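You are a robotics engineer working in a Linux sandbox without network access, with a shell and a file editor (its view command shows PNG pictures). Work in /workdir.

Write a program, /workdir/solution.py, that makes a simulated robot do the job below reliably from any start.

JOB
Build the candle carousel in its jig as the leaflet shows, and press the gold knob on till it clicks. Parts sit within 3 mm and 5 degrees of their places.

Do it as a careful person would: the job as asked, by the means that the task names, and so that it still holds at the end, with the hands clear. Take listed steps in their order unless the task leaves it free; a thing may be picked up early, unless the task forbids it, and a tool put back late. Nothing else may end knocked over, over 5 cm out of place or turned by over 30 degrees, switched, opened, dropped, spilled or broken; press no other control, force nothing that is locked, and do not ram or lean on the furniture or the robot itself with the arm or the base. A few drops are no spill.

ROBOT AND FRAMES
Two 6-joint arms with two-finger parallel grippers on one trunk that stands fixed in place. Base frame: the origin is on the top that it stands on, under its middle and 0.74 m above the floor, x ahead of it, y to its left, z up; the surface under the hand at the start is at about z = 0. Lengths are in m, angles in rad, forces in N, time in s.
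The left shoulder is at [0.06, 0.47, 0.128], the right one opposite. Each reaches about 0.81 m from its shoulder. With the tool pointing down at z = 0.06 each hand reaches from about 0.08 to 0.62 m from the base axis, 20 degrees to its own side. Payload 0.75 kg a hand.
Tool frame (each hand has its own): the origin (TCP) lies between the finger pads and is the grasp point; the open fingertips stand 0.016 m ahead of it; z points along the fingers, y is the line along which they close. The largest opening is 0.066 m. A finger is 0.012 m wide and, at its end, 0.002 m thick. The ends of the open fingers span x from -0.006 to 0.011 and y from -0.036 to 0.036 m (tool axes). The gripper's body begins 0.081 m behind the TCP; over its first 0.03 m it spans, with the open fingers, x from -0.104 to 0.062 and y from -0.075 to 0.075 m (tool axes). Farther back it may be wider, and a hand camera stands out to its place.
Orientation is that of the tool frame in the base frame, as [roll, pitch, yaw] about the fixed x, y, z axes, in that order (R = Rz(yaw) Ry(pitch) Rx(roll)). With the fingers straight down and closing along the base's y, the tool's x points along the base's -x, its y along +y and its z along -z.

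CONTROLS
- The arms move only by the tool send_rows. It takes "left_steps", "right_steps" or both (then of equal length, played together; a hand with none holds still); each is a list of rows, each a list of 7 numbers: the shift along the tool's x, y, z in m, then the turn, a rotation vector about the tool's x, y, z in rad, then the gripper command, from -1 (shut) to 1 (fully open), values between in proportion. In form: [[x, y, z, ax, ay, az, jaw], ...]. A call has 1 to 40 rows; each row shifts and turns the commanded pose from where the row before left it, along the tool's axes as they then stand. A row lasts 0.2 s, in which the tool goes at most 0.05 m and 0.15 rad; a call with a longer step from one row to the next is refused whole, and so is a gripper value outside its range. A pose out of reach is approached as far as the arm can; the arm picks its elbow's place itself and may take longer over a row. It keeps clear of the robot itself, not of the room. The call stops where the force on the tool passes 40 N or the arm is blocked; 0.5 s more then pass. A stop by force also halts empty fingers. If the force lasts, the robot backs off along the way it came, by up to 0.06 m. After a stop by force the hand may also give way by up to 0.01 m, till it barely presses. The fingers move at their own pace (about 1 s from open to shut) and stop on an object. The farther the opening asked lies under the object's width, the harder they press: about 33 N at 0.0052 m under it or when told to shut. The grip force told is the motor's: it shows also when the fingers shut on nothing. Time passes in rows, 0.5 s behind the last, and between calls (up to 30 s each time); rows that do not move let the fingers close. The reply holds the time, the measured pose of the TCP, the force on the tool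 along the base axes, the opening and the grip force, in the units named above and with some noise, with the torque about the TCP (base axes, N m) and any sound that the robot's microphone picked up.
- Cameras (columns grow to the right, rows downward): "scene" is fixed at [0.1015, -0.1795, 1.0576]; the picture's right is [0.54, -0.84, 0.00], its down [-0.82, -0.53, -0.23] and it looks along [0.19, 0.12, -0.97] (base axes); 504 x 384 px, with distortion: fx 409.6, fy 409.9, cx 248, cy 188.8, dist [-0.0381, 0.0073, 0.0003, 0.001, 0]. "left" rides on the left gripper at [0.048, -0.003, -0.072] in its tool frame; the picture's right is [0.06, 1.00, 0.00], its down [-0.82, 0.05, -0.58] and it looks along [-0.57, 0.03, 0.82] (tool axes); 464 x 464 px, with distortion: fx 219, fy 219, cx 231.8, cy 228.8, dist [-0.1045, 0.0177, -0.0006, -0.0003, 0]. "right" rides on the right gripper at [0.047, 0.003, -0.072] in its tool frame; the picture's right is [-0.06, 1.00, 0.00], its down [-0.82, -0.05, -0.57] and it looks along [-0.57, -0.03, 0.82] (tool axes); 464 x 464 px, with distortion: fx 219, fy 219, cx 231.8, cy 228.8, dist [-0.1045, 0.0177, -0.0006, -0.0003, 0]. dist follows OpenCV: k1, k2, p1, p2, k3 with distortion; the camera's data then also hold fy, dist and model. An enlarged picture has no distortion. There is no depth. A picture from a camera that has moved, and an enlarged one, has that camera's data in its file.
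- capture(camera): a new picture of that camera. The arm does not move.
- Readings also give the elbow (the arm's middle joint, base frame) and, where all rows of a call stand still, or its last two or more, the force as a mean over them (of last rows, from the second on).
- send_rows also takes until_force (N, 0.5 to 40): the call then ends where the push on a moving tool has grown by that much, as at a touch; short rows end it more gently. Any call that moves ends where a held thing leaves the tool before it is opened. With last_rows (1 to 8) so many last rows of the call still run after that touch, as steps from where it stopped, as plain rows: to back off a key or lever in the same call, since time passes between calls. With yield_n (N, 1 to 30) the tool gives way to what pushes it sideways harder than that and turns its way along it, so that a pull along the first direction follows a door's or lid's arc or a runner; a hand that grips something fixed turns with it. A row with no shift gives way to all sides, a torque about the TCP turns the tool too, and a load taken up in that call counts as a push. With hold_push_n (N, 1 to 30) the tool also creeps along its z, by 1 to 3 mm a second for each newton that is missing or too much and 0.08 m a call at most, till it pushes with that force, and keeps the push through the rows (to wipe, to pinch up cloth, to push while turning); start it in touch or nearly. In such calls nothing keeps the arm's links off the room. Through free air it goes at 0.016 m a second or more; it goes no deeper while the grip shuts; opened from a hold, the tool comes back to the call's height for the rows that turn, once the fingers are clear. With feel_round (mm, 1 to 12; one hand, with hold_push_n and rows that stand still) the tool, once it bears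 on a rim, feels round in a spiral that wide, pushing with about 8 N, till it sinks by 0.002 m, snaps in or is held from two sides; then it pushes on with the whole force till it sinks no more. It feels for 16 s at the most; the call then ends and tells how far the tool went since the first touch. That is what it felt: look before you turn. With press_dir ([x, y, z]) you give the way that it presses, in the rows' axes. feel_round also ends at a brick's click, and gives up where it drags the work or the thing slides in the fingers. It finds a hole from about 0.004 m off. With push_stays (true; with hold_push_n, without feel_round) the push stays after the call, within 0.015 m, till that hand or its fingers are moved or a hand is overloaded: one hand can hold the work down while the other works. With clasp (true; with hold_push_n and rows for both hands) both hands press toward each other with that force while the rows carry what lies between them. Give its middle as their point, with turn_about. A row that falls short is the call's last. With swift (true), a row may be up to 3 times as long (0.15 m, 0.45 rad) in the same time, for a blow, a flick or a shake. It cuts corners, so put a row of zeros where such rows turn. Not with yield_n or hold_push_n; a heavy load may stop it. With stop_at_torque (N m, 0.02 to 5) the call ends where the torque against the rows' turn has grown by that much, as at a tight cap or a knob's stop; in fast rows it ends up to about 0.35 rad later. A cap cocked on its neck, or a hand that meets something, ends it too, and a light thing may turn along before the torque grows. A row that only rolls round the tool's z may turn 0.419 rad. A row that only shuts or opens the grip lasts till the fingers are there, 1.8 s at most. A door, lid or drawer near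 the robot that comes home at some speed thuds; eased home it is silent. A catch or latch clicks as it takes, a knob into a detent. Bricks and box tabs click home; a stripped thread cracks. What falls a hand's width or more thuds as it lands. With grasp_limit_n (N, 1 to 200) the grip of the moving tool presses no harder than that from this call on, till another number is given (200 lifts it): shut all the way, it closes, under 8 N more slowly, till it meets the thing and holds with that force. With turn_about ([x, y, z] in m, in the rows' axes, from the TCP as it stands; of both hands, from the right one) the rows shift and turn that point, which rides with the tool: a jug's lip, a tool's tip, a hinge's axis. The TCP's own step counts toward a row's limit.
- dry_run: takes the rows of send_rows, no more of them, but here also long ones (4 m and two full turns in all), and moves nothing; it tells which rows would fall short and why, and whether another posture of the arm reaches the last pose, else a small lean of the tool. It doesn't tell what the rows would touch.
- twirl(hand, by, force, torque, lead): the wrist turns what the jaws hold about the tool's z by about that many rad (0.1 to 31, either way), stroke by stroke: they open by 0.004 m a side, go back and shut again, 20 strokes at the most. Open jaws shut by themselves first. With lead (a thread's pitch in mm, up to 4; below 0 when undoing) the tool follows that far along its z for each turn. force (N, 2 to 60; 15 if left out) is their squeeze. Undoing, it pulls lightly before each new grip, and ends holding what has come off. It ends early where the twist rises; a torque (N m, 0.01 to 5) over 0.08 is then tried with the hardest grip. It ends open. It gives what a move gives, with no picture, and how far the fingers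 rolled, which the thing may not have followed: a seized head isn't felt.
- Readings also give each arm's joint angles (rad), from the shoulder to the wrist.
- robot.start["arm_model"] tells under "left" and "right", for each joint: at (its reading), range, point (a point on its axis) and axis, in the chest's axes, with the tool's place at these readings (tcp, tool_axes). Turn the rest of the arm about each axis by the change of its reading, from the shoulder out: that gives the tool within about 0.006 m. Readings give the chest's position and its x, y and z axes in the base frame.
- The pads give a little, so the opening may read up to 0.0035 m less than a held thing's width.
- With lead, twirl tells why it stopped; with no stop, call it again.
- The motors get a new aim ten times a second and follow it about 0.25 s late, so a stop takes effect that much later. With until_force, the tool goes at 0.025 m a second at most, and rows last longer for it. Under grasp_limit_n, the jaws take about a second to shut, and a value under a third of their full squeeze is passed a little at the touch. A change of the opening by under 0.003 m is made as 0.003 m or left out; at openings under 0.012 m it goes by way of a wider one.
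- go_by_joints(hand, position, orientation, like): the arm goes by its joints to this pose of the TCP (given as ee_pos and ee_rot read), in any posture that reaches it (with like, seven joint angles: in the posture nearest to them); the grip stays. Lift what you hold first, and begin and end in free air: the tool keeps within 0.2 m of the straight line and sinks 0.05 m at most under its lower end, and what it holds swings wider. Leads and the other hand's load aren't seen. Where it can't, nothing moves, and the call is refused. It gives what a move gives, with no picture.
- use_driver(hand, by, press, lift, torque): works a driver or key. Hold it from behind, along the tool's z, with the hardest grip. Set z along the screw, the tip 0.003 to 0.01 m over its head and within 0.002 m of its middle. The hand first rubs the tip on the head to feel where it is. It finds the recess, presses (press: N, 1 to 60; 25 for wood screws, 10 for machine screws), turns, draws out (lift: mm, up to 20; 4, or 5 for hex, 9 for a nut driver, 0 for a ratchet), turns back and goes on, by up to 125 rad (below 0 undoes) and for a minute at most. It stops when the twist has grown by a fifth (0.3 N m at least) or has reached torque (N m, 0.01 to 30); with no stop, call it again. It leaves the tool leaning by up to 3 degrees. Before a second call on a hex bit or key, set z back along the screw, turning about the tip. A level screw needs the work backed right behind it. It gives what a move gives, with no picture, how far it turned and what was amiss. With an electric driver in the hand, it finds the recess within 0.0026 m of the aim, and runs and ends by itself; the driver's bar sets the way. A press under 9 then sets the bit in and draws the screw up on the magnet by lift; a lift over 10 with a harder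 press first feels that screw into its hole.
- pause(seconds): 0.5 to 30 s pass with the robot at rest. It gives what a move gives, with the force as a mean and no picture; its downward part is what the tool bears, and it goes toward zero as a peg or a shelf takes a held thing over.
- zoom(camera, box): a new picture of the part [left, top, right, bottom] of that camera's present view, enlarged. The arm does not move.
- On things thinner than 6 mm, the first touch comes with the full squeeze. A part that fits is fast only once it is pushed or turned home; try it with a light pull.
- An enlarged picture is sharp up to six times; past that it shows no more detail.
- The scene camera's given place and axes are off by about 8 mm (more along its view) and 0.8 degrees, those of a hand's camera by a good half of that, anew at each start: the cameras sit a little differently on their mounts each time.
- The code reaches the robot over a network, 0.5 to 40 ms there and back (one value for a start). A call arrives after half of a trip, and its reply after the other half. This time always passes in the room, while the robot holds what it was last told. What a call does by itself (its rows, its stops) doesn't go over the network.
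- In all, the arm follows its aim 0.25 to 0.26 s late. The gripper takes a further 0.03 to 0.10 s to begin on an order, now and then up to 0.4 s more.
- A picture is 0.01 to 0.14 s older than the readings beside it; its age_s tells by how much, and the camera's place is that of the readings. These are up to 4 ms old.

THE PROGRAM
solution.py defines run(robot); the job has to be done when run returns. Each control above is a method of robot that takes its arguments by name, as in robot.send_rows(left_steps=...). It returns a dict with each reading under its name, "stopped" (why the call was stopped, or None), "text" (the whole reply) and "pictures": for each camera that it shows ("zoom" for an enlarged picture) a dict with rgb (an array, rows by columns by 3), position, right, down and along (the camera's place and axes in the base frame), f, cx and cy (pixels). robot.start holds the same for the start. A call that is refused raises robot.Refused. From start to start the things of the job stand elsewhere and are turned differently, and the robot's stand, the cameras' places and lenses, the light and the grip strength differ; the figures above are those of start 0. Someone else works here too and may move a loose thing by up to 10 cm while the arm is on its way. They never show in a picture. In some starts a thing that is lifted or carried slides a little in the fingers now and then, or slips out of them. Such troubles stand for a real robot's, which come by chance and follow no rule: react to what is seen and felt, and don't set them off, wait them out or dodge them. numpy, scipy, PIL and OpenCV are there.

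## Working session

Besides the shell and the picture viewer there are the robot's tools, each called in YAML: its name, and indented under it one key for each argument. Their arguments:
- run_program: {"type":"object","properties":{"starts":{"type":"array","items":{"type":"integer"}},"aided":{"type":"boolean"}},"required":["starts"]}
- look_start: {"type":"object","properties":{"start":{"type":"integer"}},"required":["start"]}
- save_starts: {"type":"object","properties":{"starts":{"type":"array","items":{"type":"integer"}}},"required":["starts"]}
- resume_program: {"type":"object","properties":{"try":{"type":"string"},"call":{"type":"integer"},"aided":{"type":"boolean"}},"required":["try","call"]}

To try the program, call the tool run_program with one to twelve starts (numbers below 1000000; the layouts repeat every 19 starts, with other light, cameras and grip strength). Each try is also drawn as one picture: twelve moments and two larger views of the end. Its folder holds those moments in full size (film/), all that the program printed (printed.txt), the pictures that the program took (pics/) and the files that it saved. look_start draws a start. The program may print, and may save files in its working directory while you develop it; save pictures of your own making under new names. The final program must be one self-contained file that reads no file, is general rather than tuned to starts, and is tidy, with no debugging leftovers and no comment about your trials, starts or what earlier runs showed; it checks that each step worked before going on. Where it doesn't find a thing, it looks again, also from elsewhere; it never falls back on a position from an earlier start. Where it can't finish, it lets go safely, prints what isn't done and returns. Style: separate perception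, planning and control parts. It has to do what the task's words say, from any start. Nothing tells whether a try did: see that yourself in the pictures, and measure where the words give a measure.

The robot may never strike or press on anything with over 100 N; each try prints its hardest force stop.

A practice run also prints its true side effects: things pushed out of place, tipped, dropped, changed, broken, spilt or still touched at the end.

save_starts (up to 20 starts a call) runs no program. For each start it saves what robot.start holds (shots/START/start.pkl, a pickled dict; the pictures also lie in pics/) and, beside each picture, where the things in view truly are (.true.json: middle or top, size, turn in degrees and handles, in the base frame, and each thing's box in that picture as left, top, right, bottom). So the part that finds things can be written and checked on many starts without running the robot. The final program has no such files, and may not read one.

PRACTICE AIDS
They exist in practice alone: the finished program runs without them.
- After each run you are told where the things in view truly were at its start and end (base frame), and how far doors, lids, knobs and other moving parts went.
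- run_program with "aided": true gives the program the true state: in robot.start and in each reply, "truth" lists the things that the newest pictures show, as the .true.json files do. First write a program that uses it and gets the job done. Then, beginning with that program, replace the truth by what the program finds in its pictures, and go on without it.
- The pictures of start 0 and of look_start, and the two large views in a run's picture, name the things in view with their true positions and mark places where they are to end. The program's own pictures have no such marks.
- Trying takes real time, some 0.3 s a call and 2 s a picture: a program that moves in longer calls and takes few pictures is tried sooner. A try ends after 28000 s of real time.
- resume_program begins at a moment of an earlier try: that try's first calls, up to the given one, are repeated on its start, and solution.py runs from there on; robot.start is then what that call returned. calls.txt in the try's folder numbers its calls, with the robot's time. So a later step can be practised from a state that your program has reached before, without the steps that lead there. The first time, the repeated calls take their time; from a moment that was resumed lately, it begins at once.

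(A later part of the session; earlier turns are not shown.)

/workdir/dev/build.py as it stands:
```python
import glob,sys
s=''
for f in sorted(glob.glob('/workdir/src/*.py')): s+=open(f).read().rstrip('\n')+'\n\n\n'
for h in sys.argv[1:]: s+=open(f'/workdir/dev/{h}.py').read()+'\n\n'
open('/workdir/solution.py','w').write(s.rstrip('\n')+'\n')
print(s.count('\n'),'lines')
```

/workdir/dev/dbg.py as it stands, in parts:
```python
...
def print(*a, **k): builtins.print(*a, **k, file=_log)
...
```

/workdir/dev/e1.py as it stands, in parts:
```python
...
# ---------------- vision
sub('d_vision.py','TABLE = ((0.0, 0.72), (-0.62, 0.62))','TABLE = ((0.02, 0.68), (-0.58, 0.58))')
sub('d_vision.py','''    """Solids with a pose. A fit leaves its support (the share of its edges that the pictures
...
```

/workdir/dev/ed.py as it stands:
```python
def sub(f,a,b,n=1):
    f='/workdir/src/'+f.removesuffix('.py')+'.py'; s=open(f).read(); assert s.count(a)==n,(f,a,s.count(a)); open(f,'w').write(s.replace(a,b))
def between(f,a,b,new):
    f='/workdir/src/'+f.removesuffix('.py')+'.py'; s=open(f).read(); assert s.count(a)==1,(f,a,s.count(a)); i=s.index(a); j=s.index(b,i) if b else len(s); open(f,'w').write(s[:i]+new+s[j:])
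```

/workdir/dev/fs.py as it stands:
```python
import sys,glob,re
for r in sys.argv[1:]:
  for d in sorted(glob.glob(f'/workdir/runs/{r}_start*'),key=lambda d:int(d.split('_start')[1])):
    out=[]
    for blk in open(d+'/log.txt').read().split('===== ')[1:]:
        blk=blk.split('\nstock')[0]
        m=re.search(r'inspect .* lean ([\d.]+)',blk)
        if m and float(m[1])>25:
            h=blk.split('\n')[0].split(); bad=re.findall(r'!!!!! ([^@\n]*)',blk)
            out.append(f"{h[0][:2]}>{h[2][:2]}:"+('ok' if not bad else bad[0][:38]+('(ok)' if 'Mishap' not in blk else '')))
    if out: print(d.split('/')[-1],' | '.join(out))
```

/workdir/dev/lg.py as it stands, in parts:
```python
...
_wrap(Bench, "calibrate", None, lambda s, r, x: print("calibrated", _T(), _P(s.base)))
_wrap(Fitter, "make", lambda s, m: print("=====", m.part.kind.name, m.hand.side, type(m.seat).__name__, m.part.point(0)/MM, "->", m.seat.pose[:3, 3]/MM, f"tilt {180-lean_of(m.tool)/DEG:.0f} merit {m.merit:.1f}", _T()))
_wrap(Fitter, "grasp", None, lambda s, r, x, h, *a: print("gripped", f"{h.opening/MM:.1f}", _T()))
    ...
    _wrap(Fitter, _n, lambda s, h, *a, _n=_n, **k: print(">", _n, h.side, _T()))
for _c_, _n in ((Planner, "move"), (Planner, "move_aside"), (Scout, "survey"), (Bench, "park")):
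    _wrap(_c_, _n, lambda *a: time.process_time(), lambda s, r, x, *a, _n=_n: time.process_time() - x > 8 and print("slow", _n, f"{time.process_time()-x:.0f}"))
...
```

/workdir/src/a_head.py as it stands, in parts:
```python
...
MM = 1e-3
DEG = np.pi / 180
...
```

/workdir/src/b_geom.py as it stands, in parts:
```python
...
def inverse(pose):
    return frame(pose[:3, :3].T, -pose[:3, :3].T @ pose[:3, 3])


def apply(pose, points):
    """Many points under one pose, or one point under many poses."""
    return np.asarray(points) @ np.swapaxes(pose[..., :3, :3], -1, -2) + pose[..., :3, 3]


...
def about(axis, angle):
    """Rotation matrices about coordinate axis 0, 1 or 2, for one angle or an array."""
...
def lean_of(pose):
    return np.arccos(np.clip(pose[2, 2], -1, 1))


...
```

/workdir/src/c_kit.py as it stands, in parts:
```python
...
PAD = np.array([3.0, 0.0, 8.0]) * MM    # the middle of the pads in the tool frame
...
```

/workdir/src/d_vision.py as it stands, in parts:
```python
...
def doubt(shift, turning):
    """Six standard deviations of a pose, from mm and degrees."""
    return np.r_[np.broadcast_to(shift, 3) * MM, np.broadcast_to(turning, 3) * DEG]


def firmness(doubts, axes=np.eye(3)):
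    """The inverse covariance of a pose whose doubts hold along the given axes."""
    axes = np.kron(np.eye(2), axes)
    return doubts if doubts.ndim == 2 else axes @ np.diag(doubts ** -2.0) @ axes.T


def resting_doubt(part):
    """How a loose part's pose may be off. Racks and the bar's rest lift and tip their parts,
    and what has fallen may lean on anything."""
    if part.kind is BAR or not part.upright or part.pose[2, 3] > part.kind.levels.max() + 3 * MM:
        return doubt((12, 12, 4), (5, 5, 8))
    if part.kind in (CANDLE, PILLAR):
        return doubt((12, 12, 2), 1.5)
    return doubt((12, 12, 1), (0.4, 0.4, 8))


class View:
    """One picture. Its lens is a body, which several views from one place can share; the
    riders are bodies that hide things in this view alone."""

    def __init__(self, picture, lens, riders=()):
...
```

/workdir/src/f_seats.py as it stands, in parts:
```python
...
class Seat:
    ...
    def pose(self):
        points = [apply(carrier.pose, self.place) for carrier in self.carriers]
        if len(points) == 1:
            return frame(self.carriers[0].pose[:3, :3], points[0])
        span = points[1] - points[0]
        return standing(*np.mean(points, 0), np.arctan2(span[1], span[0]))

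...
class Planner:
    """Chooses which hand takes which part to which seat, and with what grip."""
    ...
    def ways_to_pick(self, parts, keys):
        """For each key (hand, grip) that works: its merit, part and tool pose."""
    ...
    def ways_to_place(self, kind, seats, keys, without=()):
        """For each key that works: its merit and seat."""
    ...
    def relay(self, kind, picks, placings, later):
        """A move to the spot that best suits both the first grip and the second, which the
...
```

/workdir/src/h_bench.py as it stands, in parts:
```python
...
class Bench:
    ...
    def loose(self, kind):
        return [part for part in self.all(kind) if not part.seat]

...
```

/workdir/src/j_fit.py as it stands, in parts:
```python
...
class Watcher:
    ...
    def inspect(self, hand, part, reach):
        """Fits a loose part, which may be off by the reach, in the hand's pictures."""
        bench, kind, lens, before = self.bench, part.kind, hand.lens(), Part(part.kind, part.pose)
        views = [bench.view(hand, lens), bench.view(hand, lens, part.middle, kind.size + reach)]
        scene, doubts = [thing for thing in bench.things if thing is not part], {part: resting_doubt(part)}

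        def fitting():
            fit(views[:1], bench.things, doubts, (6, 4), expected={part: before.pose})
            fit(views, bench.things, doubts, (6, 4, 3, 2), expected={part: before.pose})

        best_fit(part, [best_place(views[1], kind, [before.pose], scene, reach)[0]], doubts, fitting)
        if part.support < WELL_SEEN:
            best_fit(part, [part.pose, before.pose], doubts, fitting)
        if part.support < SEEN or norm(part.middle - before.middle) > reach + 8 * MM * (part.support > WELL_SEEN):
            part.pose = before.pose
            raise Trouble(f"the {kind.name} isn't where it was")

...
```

```bash
cd /workdir && cat src/d_wsearch.py
```

```text
# ======================================================================================
# Perception: searching the whole table
# ======================================================================================

SIGHT = 0.65    # how far a hand's camera is trusted to see
PITCH = 4 * MM
TOLD_APART = [PAINT[name] for name in ("wood", "green", "gold", "red", "white", "black")]


def grown(mask, reach):
    return cv2.dilate(mask.astype(np.uint8), np.ones((2 * reach + 1,) * 2, np.uint8)) > 0


def painted(view, bodies):
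    """For each pixel, the paint of the bodies there; -1 where there is none of them."""
    pixels = np.stack(np.meshgrid(*(np.arange(0.5, side, 2) for side in view.size)), -1)
    paint, _, owner = cast(bodies, view.eye, view.rays(pixels.reshape(-1, 2)))[1:]
    return np.where(owner < 0, -1, paint).reshape(pixels.shape[:2]).repeat(2, 0).repeat(2, 1)


class Colours:
    """Sorts the pixels of a view into bare table and the paints of the kit."""

    def __init__(self, view):
        looks, seen = on_table(view, 0.0, 2 * PITCH)[1:]
        looks = looks[seen & (looks[..., 0] > SHADE * 3.8) & (looks[..., 2] > 0.15)]
        looks = view.looks(0.8) + (LOOKS[0] - np.median(looks, 0) if len(looks) else 0)
        off = looks[..., None, :] - LOOKS[TOLD_APART]
        off[..., 0] -= np.clip(off[..., 0], -0.8 * SHADE, 0.2 * SHADE)
        self.view, self.free = view, ~grown(painted(view, view.riders) >= 0, 5)
        self.bare = ((norm((looks - LOOKS[0])[..., 1:]) < 0.13) & (looks[..., 0] > -0.5 * SHADE)
                     & ~grown(norm(view.slopes(1.5)[1:-1, 1:-1]) > 0.012, 2))
        self.paint = np.array(TOLD_APART)[norm(off).argmin(-1)]
        self.paint[self.bare | (self.paint == PAINT["wood"]) & (looks[..., 0] > -0.15 * SHADE)] = PAINT["table"]

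    def explain(self, bodies):
        """Strikes out the pixels that known bodies account for."""
        expected = painted(self.view, bodies)
        expected[expected == PAINT["walnut"]] = PAINT["wood"]
        for paint in TOLD_APART:
            self.paint[grown(expected == paint, 2) & (self.paint == paint)] = -1

    def vote(self, paint):
        """For each pixel, whether it speaks for or against a thing of that paint."""
        return 1.0 * (self.paint == paint) - (self.paint != paint if paint == PAINT["table"] else self.bare)

    def through(self, image, places):
        """What an image of this view holds where the places are seen, and whether they are."""
        pixels, depth = self.view.project(places)
        seen = self.view.inside(pixels) & (depth > 0.05) & (norm(places - self.view.eye) < SIGHT)
        seen &= sample(self.free.astype(np.float32), pixels) > 0.5
        return sample(image.astype(np.float32), pixels) * seen, seen


def attitudes_of(kind, leans, levels):
    """A kind's poses at the origin with the given leans and lowest points, turned in steps that move its marks little."""
    for lean in leans:
        period = 2 * np.pi if lean else kind.period
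        spread = np.ptp(apply(kind.tipped(lean), kind.marks)[:, :2], axis=0).max() / 2
        for yaw in np.linspace(-period / 2, period / 2, int(period * spread / (1.5 * PITCH)) + 1, endpoint=False):
            yield from (standing(0, 0, level, yaw) @ kind.tipped(lean) for level in levels)


def sightings(colours, kind, attitudes, fixed):
    """Poses over the table, with their scores, in which the views show the kind's marks in their
    paints. A view that shows bare table through a mark speaks against the pose."""
    @functools.cache
    def votes(paint, level):
        places = table_grid(PITCH, level * PITCH)
        tally, seen = np.sum([each.through(each.vote(paint), places) for each in colours], 0)
        return tally / (seen + 1.5) - (depth_outside(fixed.planes, places) < 2 * PITCH)

    found, grid = [], table_grid(PITCH)
    for attitude in attitudes:
        look = kind.fallen if lean_of(attitude) > FALLEN else kind
        points = np.rint(apply(attitude, look.marks) / PITCH).astype(int)
        score = np.mean([cv2.warpAffine(votes(paint, z), np.float32([[1, 0, -x], [0, 1, -y]]), grid.shape[1::-1])
                         for paint, (x, y, z) in zip(look.paints, points)], 0)
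        peak = (score > 0.15) & (score >= cv2.dilate(score, np.ones((5, 5))))
        found.append((frames(attitude[:3, :3], attitude[:3, 3] + grid[peak]), score[peak]))
    return [np.concatenate(column) for column in zip(*found)]


def nearest(views, part):
    """The views that have a part in them, the nearest first."""
    sights = {view: view.project(part.middle) for view in views}
    return [view for view, (pixel, depth) in sorted(sights.items(), key=lambda item: item[1][1])
            if 0.05 < depth < SIGHT and view.inside(pixel, -0.5 * part.kind.size / depth * view.focal[0])]


def setting(part, things):
    """What hides a part or lies behind it: the other things, a fan's blades, and the rack that it may stand in."""
    others = [thing for thing in things if thing is not part]
    others += [Body(BLADES, thing.pose) for thing in [*others, part] if thing.kind is FAN]
    return others + [Body(COLLAR, standing(*part.pose[:2, 3]))] * bool(part.kind in (CANDLE, PILLAR) and part.upright)


def examine(views, kind, pose, things, reach):
    """A part of that kind, fitted to the nearest views from a pose that may be off by the reach."""
    part = Part(kind, pose)
    views = nearest(views, part)[:14]
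    for yaws in ([0], np.arange(-60, 60, 10) * DEG) if kind is TURNTABLE else ([0],):
        span = np.arange(-(reach // (2 * MM)), reach // (2 * MM) + 1) * 2 * MM
        poses = np.array([[standing(x, y) @ part.pose @ standing(0, 0, 0, yaw) for x in span for y in span] for yaw in yaws])
        scores = [likelihoods(views[:8], Part(kind, each[len(each) // 2]), each, setting(part, things), 1.5, most=100)
                  for each in poses]
        part.pose, reach = poses.reshape(-1, 4, 4)[np.argmax(scores)], 3 * MM
    lenses = {view.lens: view.lens.pose for view in views}
    doubts = {part: resting_doubt(part), **dict.fromkeys(lenses, doubt(0.8, 0.12))}
    traces = fit(views, setting(part, things), doubts, (8, 6, 4, 3))
    if kind in KIT:
        part.support -= (0.3 if part.fallen else 0.7) * sum(trace.lopsidedness() for trace in traces) / (part.showing + 3)
    for lens, given in lenses.items():
        lens.pose = given
    return part
```

```bash
cd /workdir/dev && python3 - <<'E'
from ed import *
sub('d_vision.py','''    return doubt((12, 12, 1), (0.4, 0.4, 8))
''','''    return doubt((12, 12, 1), (0.4, 0.4, 8))


def lying_doubt(part):
    """The same for a fallen part in a single view, where its shading would mislead as to how high it lies."""
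    return firmness(doubt((12, 12, 0.2), (8, 0.15, 8)), about(2, np.arctan2(part.pose[1, 2], part.pose[0, 2])))
''')
sub('j_fit.py','''        scene, doubts = [thing for thing in bench.things if thing is not part], {part: resting_doubt(part)}
''','''        scene = [thing for thing in bench.things if thing is not part]
        doubts = {part: lying_doubt(part) if part.fallen else resting_doubt(part)}
''')
s=open('lg.py').read()
s=s.replace('''(Planner, "move_aside"),''','''(Planner, "move_aside"), (Job, "plan"),''')
s=s.replace('''f"tilt {180-lean_of(m.tool)/DEG:.0f} merit''','''f"open {m.opening/MM:.0f} grip {apply(inverse(m.part.pose) @ m.tool, PAD)[2]/MM:.0f}/{180-lean_of(inverse(m.part.pose) @ m.tool)/DEG:.0f} tilt {180-lean_of(m.tool)/DEG:.0f} merit''')
open('lg.py','w').write(s)
open('force.py','w').write('''# ---- test hook: the first plan for each fallen kind uses a skew rescue grip
_forced = set()
_move = Planner.move
def _mv(self, kind, seats):
    fallen = [p for p in self.bench.loose(kind) if p.fallen]
    if fallen and kind not in _forced:
        _forced.add(kind)
        keys = [k for k in self.keys(kind, rescue_grips) if k[1].beside > 0][::3]
        m = self.relay(kind, self.ways_to_pick(fallen, keys), self.ways_to_place(kind, seats, self.keys(kind)), Planner(self.bench))
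        if m: print("FORCED"); return m
    return _move(self, kind, seats)
Planner.move = _mv
''')
E
cd .. && python3 dev/build.py dbg lg drop force && cat dev/st.py | head -30
```

```text
2901 lines
import sys,glob,re,itertools
for d in sorted(glob.glob(f'/workdir/runs/{sys.argv[1]}_start*'),key=lambda d:int(d.split('_start')[1])):
    out=[];cur=None
    for l in open(d+'/log.txt',errors='ignore'):
        if l.startswith('====='): w=l.split(); cur=[w[1][:2]+w[2][0].upper()+('*' if 'Spot' in l else ''),0,'']; out.append(cur)
        elif cur and l.startswith('watch'): cur[1]+=1
        elif cur and l.startswith('slid'): cur[2]+='s'
        elif l.startswith('stock'): out.append(['S','',''])
        elif l.startswith('!!!!!'):
            m=re.sub(r'\s+',' ',l[6:].strip()).replace('the ','').replace('[','').replace(']',''); c=re.search(r' call (\d+)$',m)
            out.append(['['+m.split(' @')[0][:int(sys.argv[2]) if sys.argv[2:] else 45]+(' '+c[1] if c else '')+']','',''])
        elif l.startswith(('The car','Not done','CPU','Traceback')): out.append([l.strip()[:40].replace('The carousel is built and its knob press','DONE'),'',''])
    s=' '.join(f'{a}{b}{c}' for a,b,c in out); s=re.sub(r'(S )+',lambda m:'S'*(len(m[0])//2)+' ',s)
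    s=re.sub(r'(\[([^\]\d]+)\d+\] S+ )(\[\2\d+\] S* ?)+',r'\1... ',s)
    print(d.split('_start')[1],s)
```

run_program:
  starts: [3,5,8,10]
  aided: true

```text
start 3: the program ran to its end; ended at 2689 s after 2006 calls; force stops 0; side effects: none; picture: runs/033_start3/film.png
truly, at the start (base frame, m): spindle turntable middle [0.498, 0.001, 0.089], turned -57.0 degrees; snowman figure middle [0.371, 0.423, 0.028], turned -50.0 degrees; snowman figure middle [0.362, 0.365, 0.028], turned -26.0 degrees; snowman figure middle [0.076, 0.143, 0.028], turned 106.0 degrees; taper candle middle [0.46, -0.122, 0.038], turned -90.0 degrees; taper candle middle [0.46, -0.177, 0.038], turned -90.0 degrees; taper candle middle [0.46, -0.232, 0.038], turned -90.0 degrees; taper candle middle [0.46, -0.287, 0.038], turned -90.0 degrees; turned pillar middle [0.385, 0.243, 0.082], turned -90.0 degrees; turned pillar middle [0.385, 0.177, 0.082], turned -90.0 degrees; bridge bar middle [0.513, 0.259, 0.006], turned -88.0 degrees; fan wheel middle [0.173, -0.187, 0.013], turned 158.0 degrees; spindle knob middle [0.526, -0.346, 0.018], turned -73.0 degrees; carousel base middle [0.33, 0.02, 0.024], turned -90.0 degrees; carousel leaflet middle [0.679, 0.02, 0.133], turned -90.0 degrees; ball knob middle [0.352, 0.485, 0.01], turned 0.0 degrees
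truly, at the end (base frame, m): spindle turntable middle [0.33, 0.021, 0.115], turned -93.0 degrees; snowman figure middle [0.344, -0.007, 0.062], turned 128.0 degrees; snowman figure middle [0.299, 0.022, 0.062], turned -68.0 degrees; snowman figure middle [0.347, 0.047, 0.062], turned -42.0 degrees; taper candle middle [0.268, -0.041, 0.056], turned -15.0 degrees; taper candle middle [0.392, -0.041, 0.056], turned -83.0 degrees; taper candle middle [0.268, 0.083, 0.056], turned 173.0 degrees; taper candle middle [0.392, 0.083, 0.056], turned -76.0 degrees; turned pillar middle [0.33, 0.091, 0.084], turned -73.0 degrees; turned pillar middle [0.33, -0.049, 0.084], turned 8.0 degrees; bridge bar middle [0.331, 0.021, 0.153], turned -90.0 degrees; fan wheel middle [0.33, 0.021, 0.18], turned 179.0 degrees; spindle knob middle [0.33, 0.021, 0.211], turned -140.0 degrees; ball knob middle [0.296, 0.485, 0.01], turned 0.0 degrees; ball knob middle [0.352, 0.485, 0.01], turned 0.0 degrees; ball knob middle [0.24, 0.485, 0.01], turned 0.0 degrees

start 5: the program ran to its end; ended at 2519 s after 1796 calls; force stops 0; side effects: none; picture: runs/033_start5/film.png
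truly, at the start (base frame, m): spindle turntable middle [0.127, 0.152, 0.089], turned 92.0 degrees; snowman figure middle [0.325, 0.197, 0.028], turned 121.0 degrees; snowman figure middle [0.459, 0.303, 0.028], turned 57.0 degrees; snowman figure middle [0.486, -0.053, 0.028], turned -96.0 degrees; taper candle middle [0.46, -0.122, 0.038], turned -90.0 degrees; taper candle middle [0.46, -0.177, 0.038], turned -90.0 degrees; taper candle middle [0.46, -0.232, 0.038], turned -90.0 degrees; taper candle middle [0.46, -0.287, 0.038], turned -90.0 degrees; turned pillar middle [0.385, 0.243, 0.082], turned -90.0 degrees; turned pillar middle [0.385, 0.177, 0.082], turned -90.0 degrees; bridge bar middle [0.337, 0.375, 0.006], turned 159.0 degrees; fan wheel middle [0.169, -0.207, 0.013], turned 118.0 degrees; spindle knob middle [0.484, 0.158, 0.018], turned 111.0 degrees; carousel base middle [0.33, 0.02, 0.024], turned -90.0 degrees; carousel leaflet middle [0.643, -0.044, 0.133], turned -90.0 degrees; ball knob middle [0.296, 0.485, 0.01], turned 0.0 degrees
truly, at the end (base frame, m): spindle turntable middle [0.33, 0.02, 0.115], turned 124.0 degrees; snowman figure middle [0.302, 0.034, 0.062], turned 43.0 degrees; snowman figure middle [0.355, 0.037, 0.062], turned -6.0 degrees; snowman figure middle [0.332, -0.011, 0.062], turned 8.0 degrees; taper candle middle [0.392, 0.081, 0.056], turned 44.0 degrees; taper candle middle [0.267, -0.042, 0.056], turned -60.0 degrees; taper candle middle [0.268, 0.082, 0.056], turned 23.0 degrees; taper candle middle [0.391, -0.043, 0.056], turned 75.0 degrees; turned pillar middle [0.33, 0.09, 0.084], turned -28.0 degrees; turned pillar middle [0.329, -0.05, 0.084], turned 40.0 degrees; bridge bar middle [0.33, 0.02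, 0.153], turned 90.0 degrees; fan wheel middle [0.33, 0.02, 0.18], turned -137.0 degrees; spindle knob middle [0.33, 0.02, 0.211], turned 69.0 degrees; ball knob middle [0.352, 0.485, 0.01], turned 0.0 degrees; ball knob middle [0.296, 0.485, 0.01], turned 0.0 degrees; ball knob middle [0.408, 0.485, 0.01], turned 0.0 degrees

start 8: the program ran to its end; ended at 2015 s after 1544 calls; force stops 0; side effects: none; picture: runs/033_start8/film.png
truly, at the start (base frame, m): spindle turntable middle [0.123, 0.229, 0.089], turned -110.0 degrees; snowman figure middle [0.165, -0.013, 0.028], turned -41.0 degrees; snowman figure middle [0.481, 0.012, 0.028], turned 162.0 degrees; snowman figure middle [0.117, 0.102, 0.028], turned 17.0 degrees; taper candle middle [0.46, -0.122, 0.038], turned -90.0 degrees; taper candle middle [0.46, -0.177, 0.038], turned -90.0 degrees; taper candle middle [0.46, -0.232, 0.038], turned -90.0 degrees; taper candle middle [0.46, -0.287, 0.038], turned -90.0 degrees; turned pillar middle [0.385, 0.243, 0.082], turned -90.0 degrees; turned pillar middle [0.385, 0.177, 0.082], turned -90.0 degrees; bridge bar middle [0.301, 0.326, 0.006], turned -98.0 degrees; fan wheel middle [0.27, -0.218, 0.013], turned -73.0 degrees; spindle knob middle [0.401, -0.332, 0.018], turned 10.0 degrees; carousel base middle [0.33, 0.02, 0.024], turned -90.0 degrees; carousel leaflet middle [0.675, 0.019, 0.133], turned -89.0 degrees; ball knob middle [0.352, 0.485, 0.01], turned 0.0 degrees
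truly, at the end (base frame, m): spindle turntable middle [0.331, 0.02, 0.115], turned 20.0 degrees; snowman figure middle [0.3, 0.026, 0.062], turned 169.0 degrees; snowman figure middle [0.351, 0.044, 0.062], turned 99.0 degrees; snowman figure middle [0.341, -0.009, 0.062], turned -14.0 degrees; taper candle middle [0.393, 0.082, 0.056], turned 44.0 degrees; taper candle middle [0.268, -0.041, 0.056], turned -53.0 degrees; taper candle middle [0.269, 0.082, 0.056], turned 19.0 degrees; taper candle middle [0.392, -0.042, 0.056], turned 73.0 degrees; turned pillar middle [0.33, -0.05, 0.084], turned 30.0 degrees; turned pillar middle [0.33, 0.09, 0.084], turned -54.0 degrees; bridge bar middle [0.33, 0.02, 0.153], turned -90.0 degrees; fan wheel middle [0.33, 0.02, 0.18], turned -120.0 degrees; spindle knob middle [0.331, 0.02, 0.211], turned 103.0 degrees; ball knob middle [0.352, 0.485, 0.01], turned 0.0 degrees; ball knob middle [0.296, 0.485, 0.01], turned 0.0 degrees; ball knob middle [0.408, 0.485, 0.01], turned 0.0 degrees

start 10: the program ran to its end; ended at 2936 s after 1943 calls; force stops 0; side effects: none; picture: runs/033_start10/film.png
truly, at the start (base frame, m): spindle turntable middle [0.242, 0.262, 0.089], turned 83.0 degrees; snowman figure middle [0.132, 0.309, 0.028], turned 80.0 degrees; snowman figure middle [0.259, 0.376, 0.028], turned -57.0 degrees; snowman figure middle [0.488, 0.056, 0.028], turned 43.0 degrees; taper candle middle [0.46, -0.122, 0.038], turned -90.0 degrees; taper candle middle [0.46, -0.177, 0.038], turned -90.0 degrees; taper candle middle [0.46, -0.232, 0.038], turned -90.0 degrees; taper candle middle [0.46, -0.287, 0.038], turned -90.0 degrees; turned pillar middle [0.385, 0.243, 0.082],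 turned -90.0 degrees; turned pillar middle [0.385, 0.177, 0.082], turned -90.0 degrees; bridge bar middle [0.484, 0.36, 0.006], turned 22.0 degrees; fan wheel middle [0.228, -0.219, 0.013], turned -156.0 degrees; spindle knob middle [0.587, -0.213, 0.018], turned -54.0 degrees; carousel base middle [0.33, 0.02, 0.024], turned -90.0 degrees; carousel leaflet middle [0.672, 0.035, 0.133], turned -91.0 degrees; ball knob middle [0.296, 0.485, 0.01], turned 0.0 degrees
truly, at the end (base frame, m): spindle turntable middle [0.33, 0.019, 0.115], turned -3.0 degrees; snowman figure middle [0.304, 0.036, 0.062], turned 6.0 degrees; snowman figure middle [0.358, 0.033, 0.062], turned 95.0 degrees; snowman figure middle [0.328, -0.012, 0.062], turned 65.0 degrees; taper candle middle [0.268, -0.042, 0.056], turned -16.0 degrees; taper candle middle [0.269, 0.082, 0.056], turned -62.0 degrees; taper candle middle [0.392, -0.043, 0.056], turned -14.0 degrees; taper candle middle [0.392, 0.081, 0.056], turned 21.0 degrees; turned pillar middle [0.329, -0.051, 0.084], turned -157.0 degrees; turned pillar middle [0.32, 0.184, 0.011], turned -134.0 degrees; bridge bar middle [0.484, 0.36, 0.006], turned 22.0 degrees; fan wheel middle [0.228, -0.219, 0.013], turned -156.0 degrees; spindle knob middle [0.587, -0.213, 0.018], turned -54.0 degrees; ball knob middle [0.352, 0.485, 0.01], turned 0.0 degrees; ball knob middle [0.296, 0.485, 0.01], turned 0.0 degrees; ball knob middle [0.408, 0.485, 0.01], turned 0.0 degrees
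```

```bash
cd /workdir; python3 dev/st.py 033 50; python3 dev/fs.py 033
```

```text
3 S tuL2s [DROP turntable 378. 62. 122.] S tuL5 snL1 [DROP snowman 122. 123. 73.] S snR*2 [snowman doesn't sit right 369] S snL5 snL5 snL*2 [snowman doesn't sit right 574] S snR5 caR5 caR6 caR6 caR7 piL1 [DROP pillar 301. 146. 143.] [pillar can't be made out in fingers 973] [pillar can't be made out in fingers 980] SSS piL*4s [pillar can't be seated with this grip 1196] S piL6 piL5 baL0 [DROP bar 517. 258. 24.] S baL0 [fingers don't get round bar 1504] S baL0 [fingers don't get round bar 1590] S baL0 [fingers don't get round bar 1676] S baL10 faL5 knR6 S DONE CPU 1007 t=2689 call 2006
5 S tuR1 [DROP turntable 184. 34. 122.] S tuL5 snR1 [DROP snowman 459. -63. 85.] S snL5 snR5 snL5 caR7 caR5 caR5 caR6 piL1 [DROP pillar 260. 27. 172.] SSS piR*0 [pillar can't be made out in fingers 948] [pillar can't be made out in fingers 955] S piL8 piR6 baL10 faR8 knL0 [DROP knob 481. 159. 31.] SS knL*0 [fingers don't get round knob 1524] S knL*0 [fingers don't get round knob 1611] S knL*2 knR6 S DONE CPU 945 t=2519 call 1796
8 SS tuL6 snL5 snR5 snR5 caR5 caR7 caR8 caR6 piL1 [DROP pillar 325. 283. 133.] S piL*1 [DROP pillar 325. 205. 94.] SSS piL5 piL5 baL13 faR1 [DROP fan  285. -199. 92.] S faR8 knR0 [DROP knob  399. -334. 29.] S knR7 S DONE CPU 722 t=2015 call 1544
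10 SS tuL6 snL5 snR5 snL5 caR2s [DROP candle  463. -283. 28.] S caL8 caR5 caR10 caR11 piL1 [DROP pillar 457. 106. 183.] S piL*1s [DROP pillar 359. 81. 223.] SSS piL5 piL*0 [pillar isn't where it was 1174] SSS piL*0 [pillar isn't where it was 1360] S piL*0 [pillar isn't where it was 1438] SSS piL*0 [pillar isn't where it was 1626] SS piL*0 [pillar isn't where it was 1757] SSS piL*0 [pillar isn't where it was 1941] Not done, still to fit: 1 x bar, 1 x fan CPU 1699 t=2936 call 1943
033_start3 sn>Sp:the snowman doesn't sit right  | pi>Sp:the pillar can't be seated with this g | pi>Se:ok
033_start5 pi>Sp:the pillar can't be made out in the fi | pi>Se:ok | kn>Sp:the fingers don't get round the knob  | kn>Sp:the fingers don't get round the knob  | kn>Sp:ok | kn>Se:ok
033_start8 pi>Sp:DROP pillar [325. 205.  94.] | pi>Se:ok
033_start10 pi>Sp:DROP pillar [359.  81. 223.] | pi>Sp:the pillar isn't where it was  | pi>Sp:the pillar isn't where it was  | pi>Sp:the pillar isn't where it was 
```

```bash
cd /workdir && grep -n "pillar.*lean [6-9][0-9]\|fitting: pillar\|isn't where\|^=====" runs/033_start10/log.txt | awk -F: '$1>'$(grep -n "call 1174" runs/033_start10/log.txt | head -1 | cut -d: -f1)-12 | head -40 | cut -c1-140
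```

```text
644:  fit 201 fitting: pillar 0.36 [ 1.32  0.46  0.04 -0.1   0.14  0.1 ]
645:inspect pillar [374.86 137.66  12.1 ] lean 90.4 yaw -129 sup 0.36 moved 1.4
646:  fit 202 fitting: pillar 0.36 [ 0.69  0.01  0.02 -0.07  0.09  0.05]
647:  fit 203 fitting: pillar 0.37 [ 0.72  0.02  0.01 -0.07  0.09  0.05]
648:  fit 204 fitting: pillar 0.36 [ 0.69  0.03  0.02 -0.04  0.06  0.05]
649:inspect pillar [375.58 137.68  12.12] lean 90.4 yaw -129 sup 0.37 moved 0.7
652:  fit 205 fitting: pillar 0.32 [ 0.16  0.37  0.02 -0.22  0.22  0.75]
653:  fit 206 fitting: pillar 0.32 [ 0.16  0.37  0.01 -0.47  0.46  0.75]
654:  fit 207 fitting: pillar 0.32 [ 0.16  0.37  0.02 -0.22  0.22  0.75]
655:!!!!! the pillar isn't where it was @ inspect call 1174
656:Mishap: the pillar isn't where it was.
676:     pillar [373.74 137.68  11.17] lean 90.1 yaw -133 sup 0.46
692:     pillar [373.45 137.86  11.29] lean 90.1 yaw 47 sup 0.45
708:     pillar [373.57 137.45  11.35] lean 90.2 yaw 47 sup 0.50
710:===== pillar left Spot [373.57 137.45  11.35] -> [191.18  58.97  10.5 ] open 43 grip 133/75 tilt 17 merit 3.1 t=1954 call 1356
711:  fit 208 fitting: pillar 0.25 [ 4.31 -1.42 -0.    0.01 -0.01 -0.25]
712:  fit 209 fitting: pillar 0.33 [ 1.75  0.95  0.01  0.03 -0.03 -0.32]
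713:  fit 210 fitting: pillar 0.33 [ 1.51  0.72 -0.    0.12 -0.12 -0.51]
714:!!!!! the pillar isn't where it was @ inspect call 1360
715:Mishap: the pillar isn't where it was.
735:     pillar [374.63 137.61  11.7 ] lean 90.4 yaw 47 sup 0.56
737:===== pillar left Spot [374.63 137.61  11.7 ] -> [167.66  72.71  10.5 ] open 33 grip 40/75 tilt 20 merit 3.2 t=2080 call 1435
738:  fit 211 fitting: pillar 0.33 [-1.21 -1.6   0.02 -0.84  0.82 -1.03]
739:  fit 212 fitting: pillar 0.33 [-1.18 -1.57  0.02 -0.97  0.94 -1.01]
740:  fit 213 fitting: pillar 0.33 [-1.23 -1.62  0.02 -0.71  0.69 -1.05]
741:!!!!! the pillar isn't where it was @ inspect call 1438
742:Mishap: the pillar isn't where it was.
762:     pillar [374.2  138.6   11.46] lean 90.3 yaw 47 sup 0.50
778:     pillar [373.99 137.98  11.84] lean 90.1 yaw 47 sup 0.54
794:     pillar [373.82 138.02  12.02] lean 90.0 yaw 46 sup 0.47
796:===== pillar left Spot [373.82 138.02  12.02] -> [ 144.08 -118.14   10.5 ] open 43 grip 133/90 tilt 12 merit 4.5 t=2369 call 1616
797:  fit 214 fitting: pillar 0.26 [ 4.54 -4.46 -0.    0.01 -0.01  0.17]
798:  fit 215 fitting: pillar 0.26 [ 4.61 -4.58 -0.    0.   -0.01  0.14]
799:  fit 216 fitting: pillar 0.38 [ 1.07 -0.22 -0.    0.01 -0.01  0.53]
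800:inspect pillar [374.89 137.8   12.02] lean 90.0 yaw 47 sup 0.38 moved 1.2
801:  fit 217 fitting: pillar 0.38 [-0.08 -0.66 -0.01 -0.06  0.05 -0.27]
802:  fit 218 fitting: pillar 0.38 [-0.05 -0.62 -0.01 -0.05  0.04 -0.24]
803:  fit 219 fitting: pillar 0.38 [-0.05 -0.63 -0.01 -0.04  0.03 -0.24]
804:inspect pillar [374.83 137.18  12.02] lean 90.0 yaw 47 sup 0.38 moved 0.6
807:  fit 220 fitting: pillar 0.31 [-0.32 -0.44 -0.01  4.65 -4.42 -0.64]
```

```bash
cd /workdir && python3 - <<'E'
import cv2,numpy as np
ims=[cv2.imread(f'runs/033_start10/fit{n:03d}.jpg') for n in (205,210,213,220)]
cv2.imwrite('/tmp/m.png',cv2.resize(np.vstack([np.hstack(ims[:2]),np.hstack(ims[2:])]),None,fx=.85,fy=.85,interpolation=cv2.INTER_AREA))
E
```

```text
(no output)
```

View /tmp/m.png

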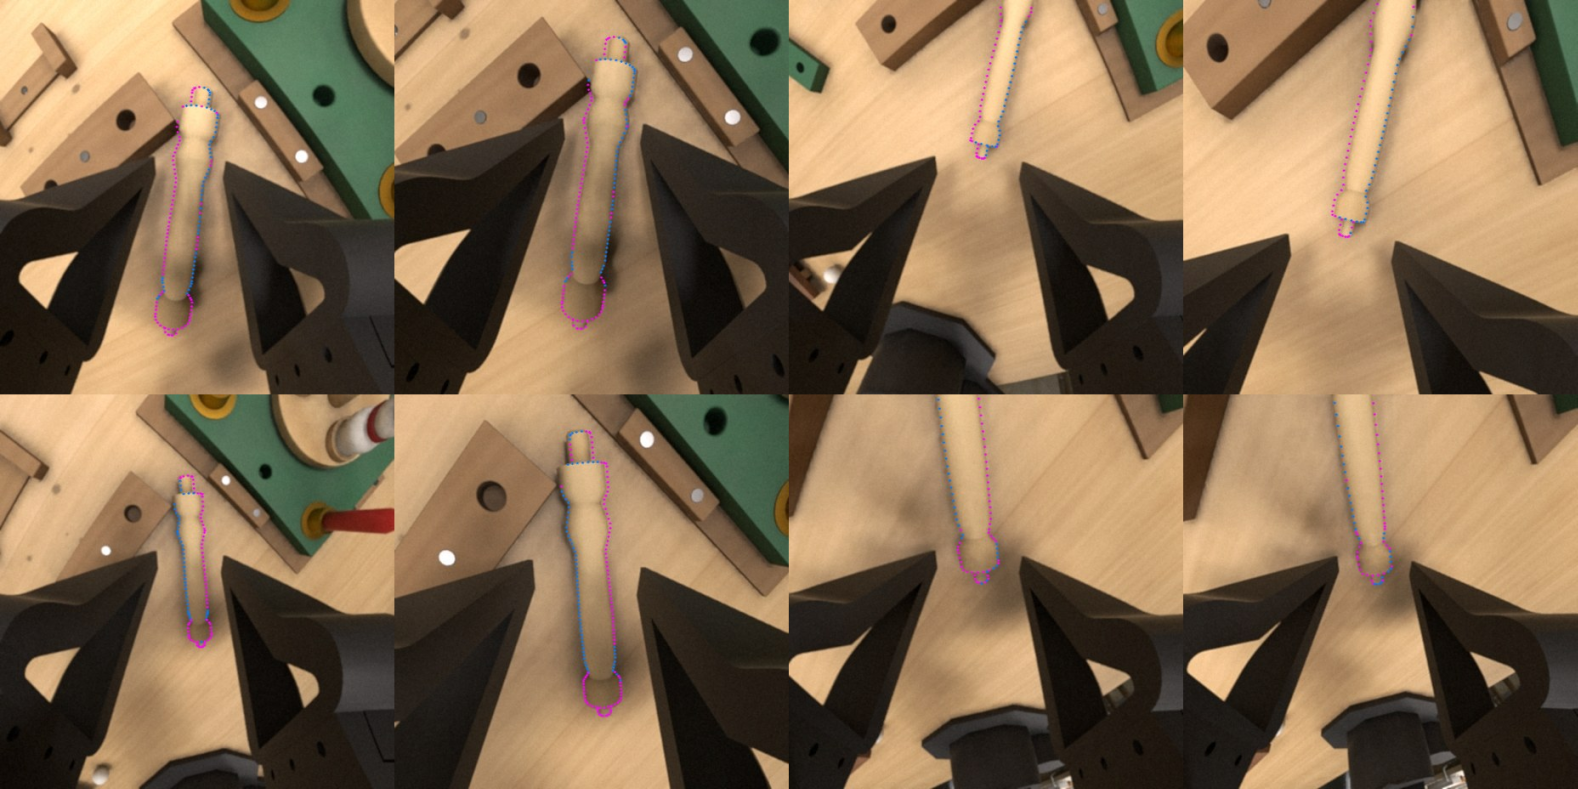

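```bash
cd /workdir && f() { grep -v "^     [a-z]\|^  fit" runs/033_start$1/log.txt | grep -B$3 -A$4 "call $2\$" | cut -c1-135; echo ...; }; f 5 948 9 10; f 3 369 14 0; f 3 1196 14 4; f 3 1504 8 0;  f 3 1590 8 0; f 5 1524 8 0; f 5 1611 8 0
```

```text
===== pillar right Spot [166.84  24.41  11.69] -> [ 324.08 -123.02   10.5 ] open 42 grip 40/90 tilt 3 merit 3.5 t=1356 call 929
inspect pillar [167.05  23.48  11.63] lean 90.2 yaw 3 sup 0.47 moved 1.0
inspect pillar [166.85  23.82  11.63] lean 90.2 yaw 9 sup 0.53 moved 0.4
    run  short 1.2 miss 0.9 load 0.0
    run  short 0.2 miss 0.3 load 0.0
inspect pillar [166.58  23.43  11.6 ] lean 90.2 yaw 11 sup 0.53 moved 0.5
    run  short -0.1 miss 1.2 load 0.0
    run  short -0.3 miss 0.6 load 0.0
gripped 19.7 t=1406 call 943
!!!!! the pillar can't be made out in the fingers @ watch call 948
Mishap: the pillar can't be made out in the fingers.
> clear right t=1408 call 948
> back_out right t=1413 call 950
!!!!! the pillar can't be made out in the fingers @ watch call 955
> put_away right t=1418 call 957
> set_down right t=1425 call 958
    run  short 0.5 miss 0.3 load 0.0
    go_on  short 2.0 miss 0.8 load 10.4
> release right t=1430 call 960
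> withdraw right t=1434 call 963
> clear left t=1435 call 964
> withdraw left t=1435 call 964
...
===== snowman right Spot [121.34 126.29  14.47] -> [175.89 -24.61   0.  ] open 43 grip 35/61 tilt 35 merit 2.0 t=514 call 341
inspect snowman [122.08 126.3   14.48] lean 94.5 yaw 47 sup 0.76 moved 0.7
inspect snowman [122.13 126.07  14.57] lean 94.5 yaw 51 sup 0.73 moved 0.2
    run  short 1.4 miss 1.9 load 0.0
    run  short -0.7 miss 1.7 load 0.0
inspect snowman [122.16 126.39  14.67] lean 94.5 yaw 32 sup 0.74 moved 0.3
    run  short -0.4 miss 1.3 load 0.0
gripped 18.7 t=561 call 354
watch 0.82 d=2.3 [115.49 123.05  58.37] w=18.7 fz=-3.9  t=563 call 357
watch 0.54 d=0.5 [175.24 -25.42  30.6 ] w=18.7 fz=0.4  t=575 call 361
> set_down right t=575 call 361
    run  short -0.2 miss 1.1 load 0.0
    go_on  short 1.5 miss 0.8 load 4.5
> release right t=580 call 364
confirm 0.06 [ 1.03 10.37] lean 1.2 t=584 call 369
!!!!! the snowman doesn't sit right @ make/place/confirm call 369
Mishap: the snowman doesn't sit right.
> clear left t=584 call 369
> withdraw left t=584 call 369
> clear right t=584 call 369
> withdraw right t=584 call 369
...
FORCED
===== pillar left Spot [194.04 282.15  13.18] -> [142.05 -25.77  10.5 ] open 42 grip 40/75 tilt 17 merit 3.0 t=1603 call 1167
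inspect pillar [194.59 281.38  13.19] lean 91.0 yaw 83 sup 0.51 moved 0.9
inspect pillar [194.38 281.24  13.19] lean 90.9 yaw 86 sup 0.48 moved 0.3
    run  short -0.8 miss 1.6 load 0.0
    run  short -0.0 miss 0.7 load 0.0
inspect pillar [194.32 281.76  13.17] lean 90.9 yaw 110 sup 0.63 moved 0.5
    run  short -0.5 miss 1.4 load 0.0
    run  short 0.0 miss 0.6 load 0.0
gripped 19.8 t=1651 call 1181
slid 131.1 [-43.49  -0.41  33.02   0.08 -76.51  -0.06]
watch 0.35 d=131.1 [227.74 269.16   0.27] w=19.8 fz=-4.4  t=1652 call 1186
watch 0.35 d=0.6 [229.08 267.86  32.52] w=19.8 fz=-3.6  t=1657 call 1189
> back_out left t=1660 call 1191
watch 0.35 d=0.4 [232.1  266.68  44.58] w=19.8 fz=-3.1  t=1661 call 1196
!!!!! the pillar can't be seated with this grip @ make/place/carry call 1196
Mishap: the pillar can't be seated with this grip.
> clear left t=1661 call 1196
> back_out left t=1666 call 1198
watch 0.36 d=0.4 [233.84 264.81  57.07] w=19.8 fz=-2.8  t=1667 call 1201
> put_away left t=1671 call 1203
> set_down left t=1675 call 1204
...
slow survey 35
===== bar left Seat [517.84 257.9   -0.27] -> [332.3   18.74 147.  ] open 44 grip 12/37 tilt 37 merit 2.5 t=2032 call 1493
inspect bar [517.22 257.98  -0.25] lean 0.2 yaw -86 sup 0.99 moved 0.6
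inspect bar [517.37 257.88  -0.25] lean 0.2 yaw -86 sup 0.99 moved 0.2
    run  short 2.7 miss 3.4 load 0.0
    run  short -0.5 miss 1.6 load 0.0
inspect bar [517.28 258.28  -0.2 ] lean 0.1 yaw -86 sup 0.98 moved 0.4
    run False short 4.0 miss 0.7 load 6.7
!!!!! the fingers don't get round the bar @ grasp call 1504
Mishap: the fingers don't get round the bar.
> clear left t=2076 call 1504
> withdraw left t=2076 call 1504
...
slow survey 29
===== bar left Seat [517.79 257.85  -0.24] -> [332.3   18.74 147.  ] open 44 grip 12/30 tilt 30 merit 3.2 t=2160 call 1579
inspect bar [517.43 257.79  -0.33] lean 0.2 yaw -86 sup 0.99 moved 0.4
inspect bar [517.43 257.63  -0.22] lean 0.1 yaw -86 sup 0.99 moved 0.2
    run  short 1.3 miss 4.5 load 0.0
    run  short -0.2 miss 0.8 load 0.0
inspect bar [517.32 257.82  -0.16] lean 0.0 yaw -86 sup 0.99 moved 0.3
    run False short 6.4 miss 1.7 load 11.1
!!!!! the fingers don't get round the bar @ grasp call 1590
Mishap: the fingers don't get round the bar.
> clear left t=2200 call 1590
> withdraw left t=2200 call 1590
...
FORCED
===== knob left Spot [497.99 168.28  11.61] -> [179.96 -72.61  12.6 ] open 49 grip 6/90 tilt 14 merit 3.7 t=2084 call 1513
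inspect knob [497.1  168.83  11.34] lean 99.4 yaw -124 sup 0.66 moved 1.2
inspect knob [497.33 168.63  11.3 ] lean 99.4 yaw -112 sup 0.67 moved 0.3
    run  short -1.2 miss 0.7 load 0.0
    run  short -0.7 miss 1.4 load 0.0
inspect knob [497.53 168.66  11.31] lean 99.4 yaw -114 sup 0.70 moved 0.2
    run False short 12.2 miss 1.8 load 16.4
!!!!! the fingers don't get round the knob @ grasp call 1524
Mishap: the fingers don't get round the knob.
> clear left t=2128 call 1524
> withdraw left t=2128 call 1524
...
===== knob left Spot [498.16 168.18  11.15] -> [170.01 -39.86  12.6 ] open 49 grip 12/102 tilt 3 merit 3.3 t=2204 call 1599
inspect knob [497.29 168.94  11.01] lean 99.7 yaw -105 sup 0.74 moved 1.2
inspect knob [497.65 168.74  11.1 ] lean 99.6 yaw -105 sup 0.74 moved 0.4
    run  short -1.0 miss 2.5 load 0.0
    run  short -0.0 miss 0.9 load 0.0
inspect knob [497.59 168.59  11.12] lean 99.6 yaw -105 sup 0.76 moved 0.2
    run  short 3.7 miss 2.2 load 0.0
    run False short 11.1 miss 1.4 load 15.1
!!!!! the fingers don't get round the knob @ grasp call 1611
Mishap: the fingers don't get round the knob.
> clear left t=2250 call 1611
> withdraw left t=2250 call 1611
...
```

```bash
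cd /workdir && g() { grep -B3 "don't get round.*call $2" runs/033_start$1/log.txt | grep -o "fit [0-9]*" | tail -1 | awk -v s=$1 '{printf "runs/033_start%s/fit%03d.jpg ", s, $2}'; }; python3 - $(g 3 1504) $(g 3 1590) $(g 5 1524) $(g 5 1611) <<'E'
import cv2,numpy as np,sys
ims=[cv2.imread(f) for f in sys.argv[1:]]
cv2.imwrite('/tmp/m.png',cv2.resize(np.vstack([np.hstack(ims[:2]),np.hstack(ims[2:])]),None,fx=.8,fy=.8,interpolation=cv2.INTER_AREA))
E
```

```text
Traceback (most recent call last):
  File "<stdin>", line 3, in <module>
ValueError: all the input array dimensions except for the concatenation axis must match exactly, but along dimension 1, the array at index 0 has size 1856 and the array at index 1 has size 928
```

View /tmp/m.png

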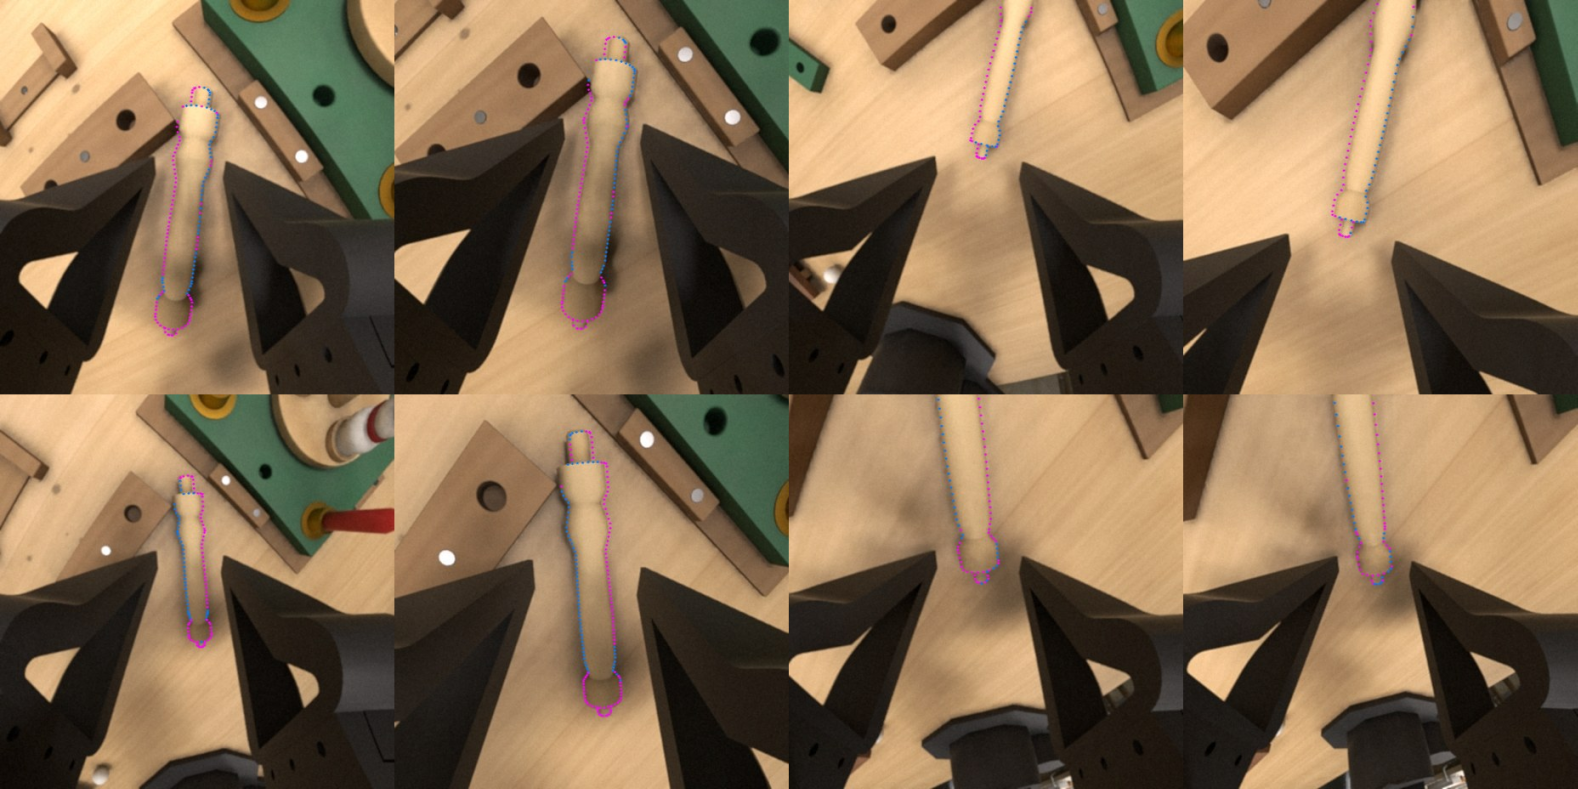

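```bash
cd /workdir && g() { grep -B6 "don't get round.*call $2" runs/033_start$1/log.txt | grep -o "fit [0-9]*" | tail -1 | awk -v s=$1 '{printf "runs/033_start%s/fit%03d.jpg ", s, $2}'; }; python3 - $(g 3 1504) $(g 3 1590) $(g 5 1524) $(g 5 1611) <<'E' && echo ok
import cv2,numpy as np,sys
ims=[cv2.imread(f)[:,:464] for f in sys.argv[1:]]
cv2.imwrite('/tmp/m2.png',cv2.resize(np.hstack(ims),None,fx=.8,fy=.8,interpolation=cv2.INTER_AREA))
E
```

```text
ok
```

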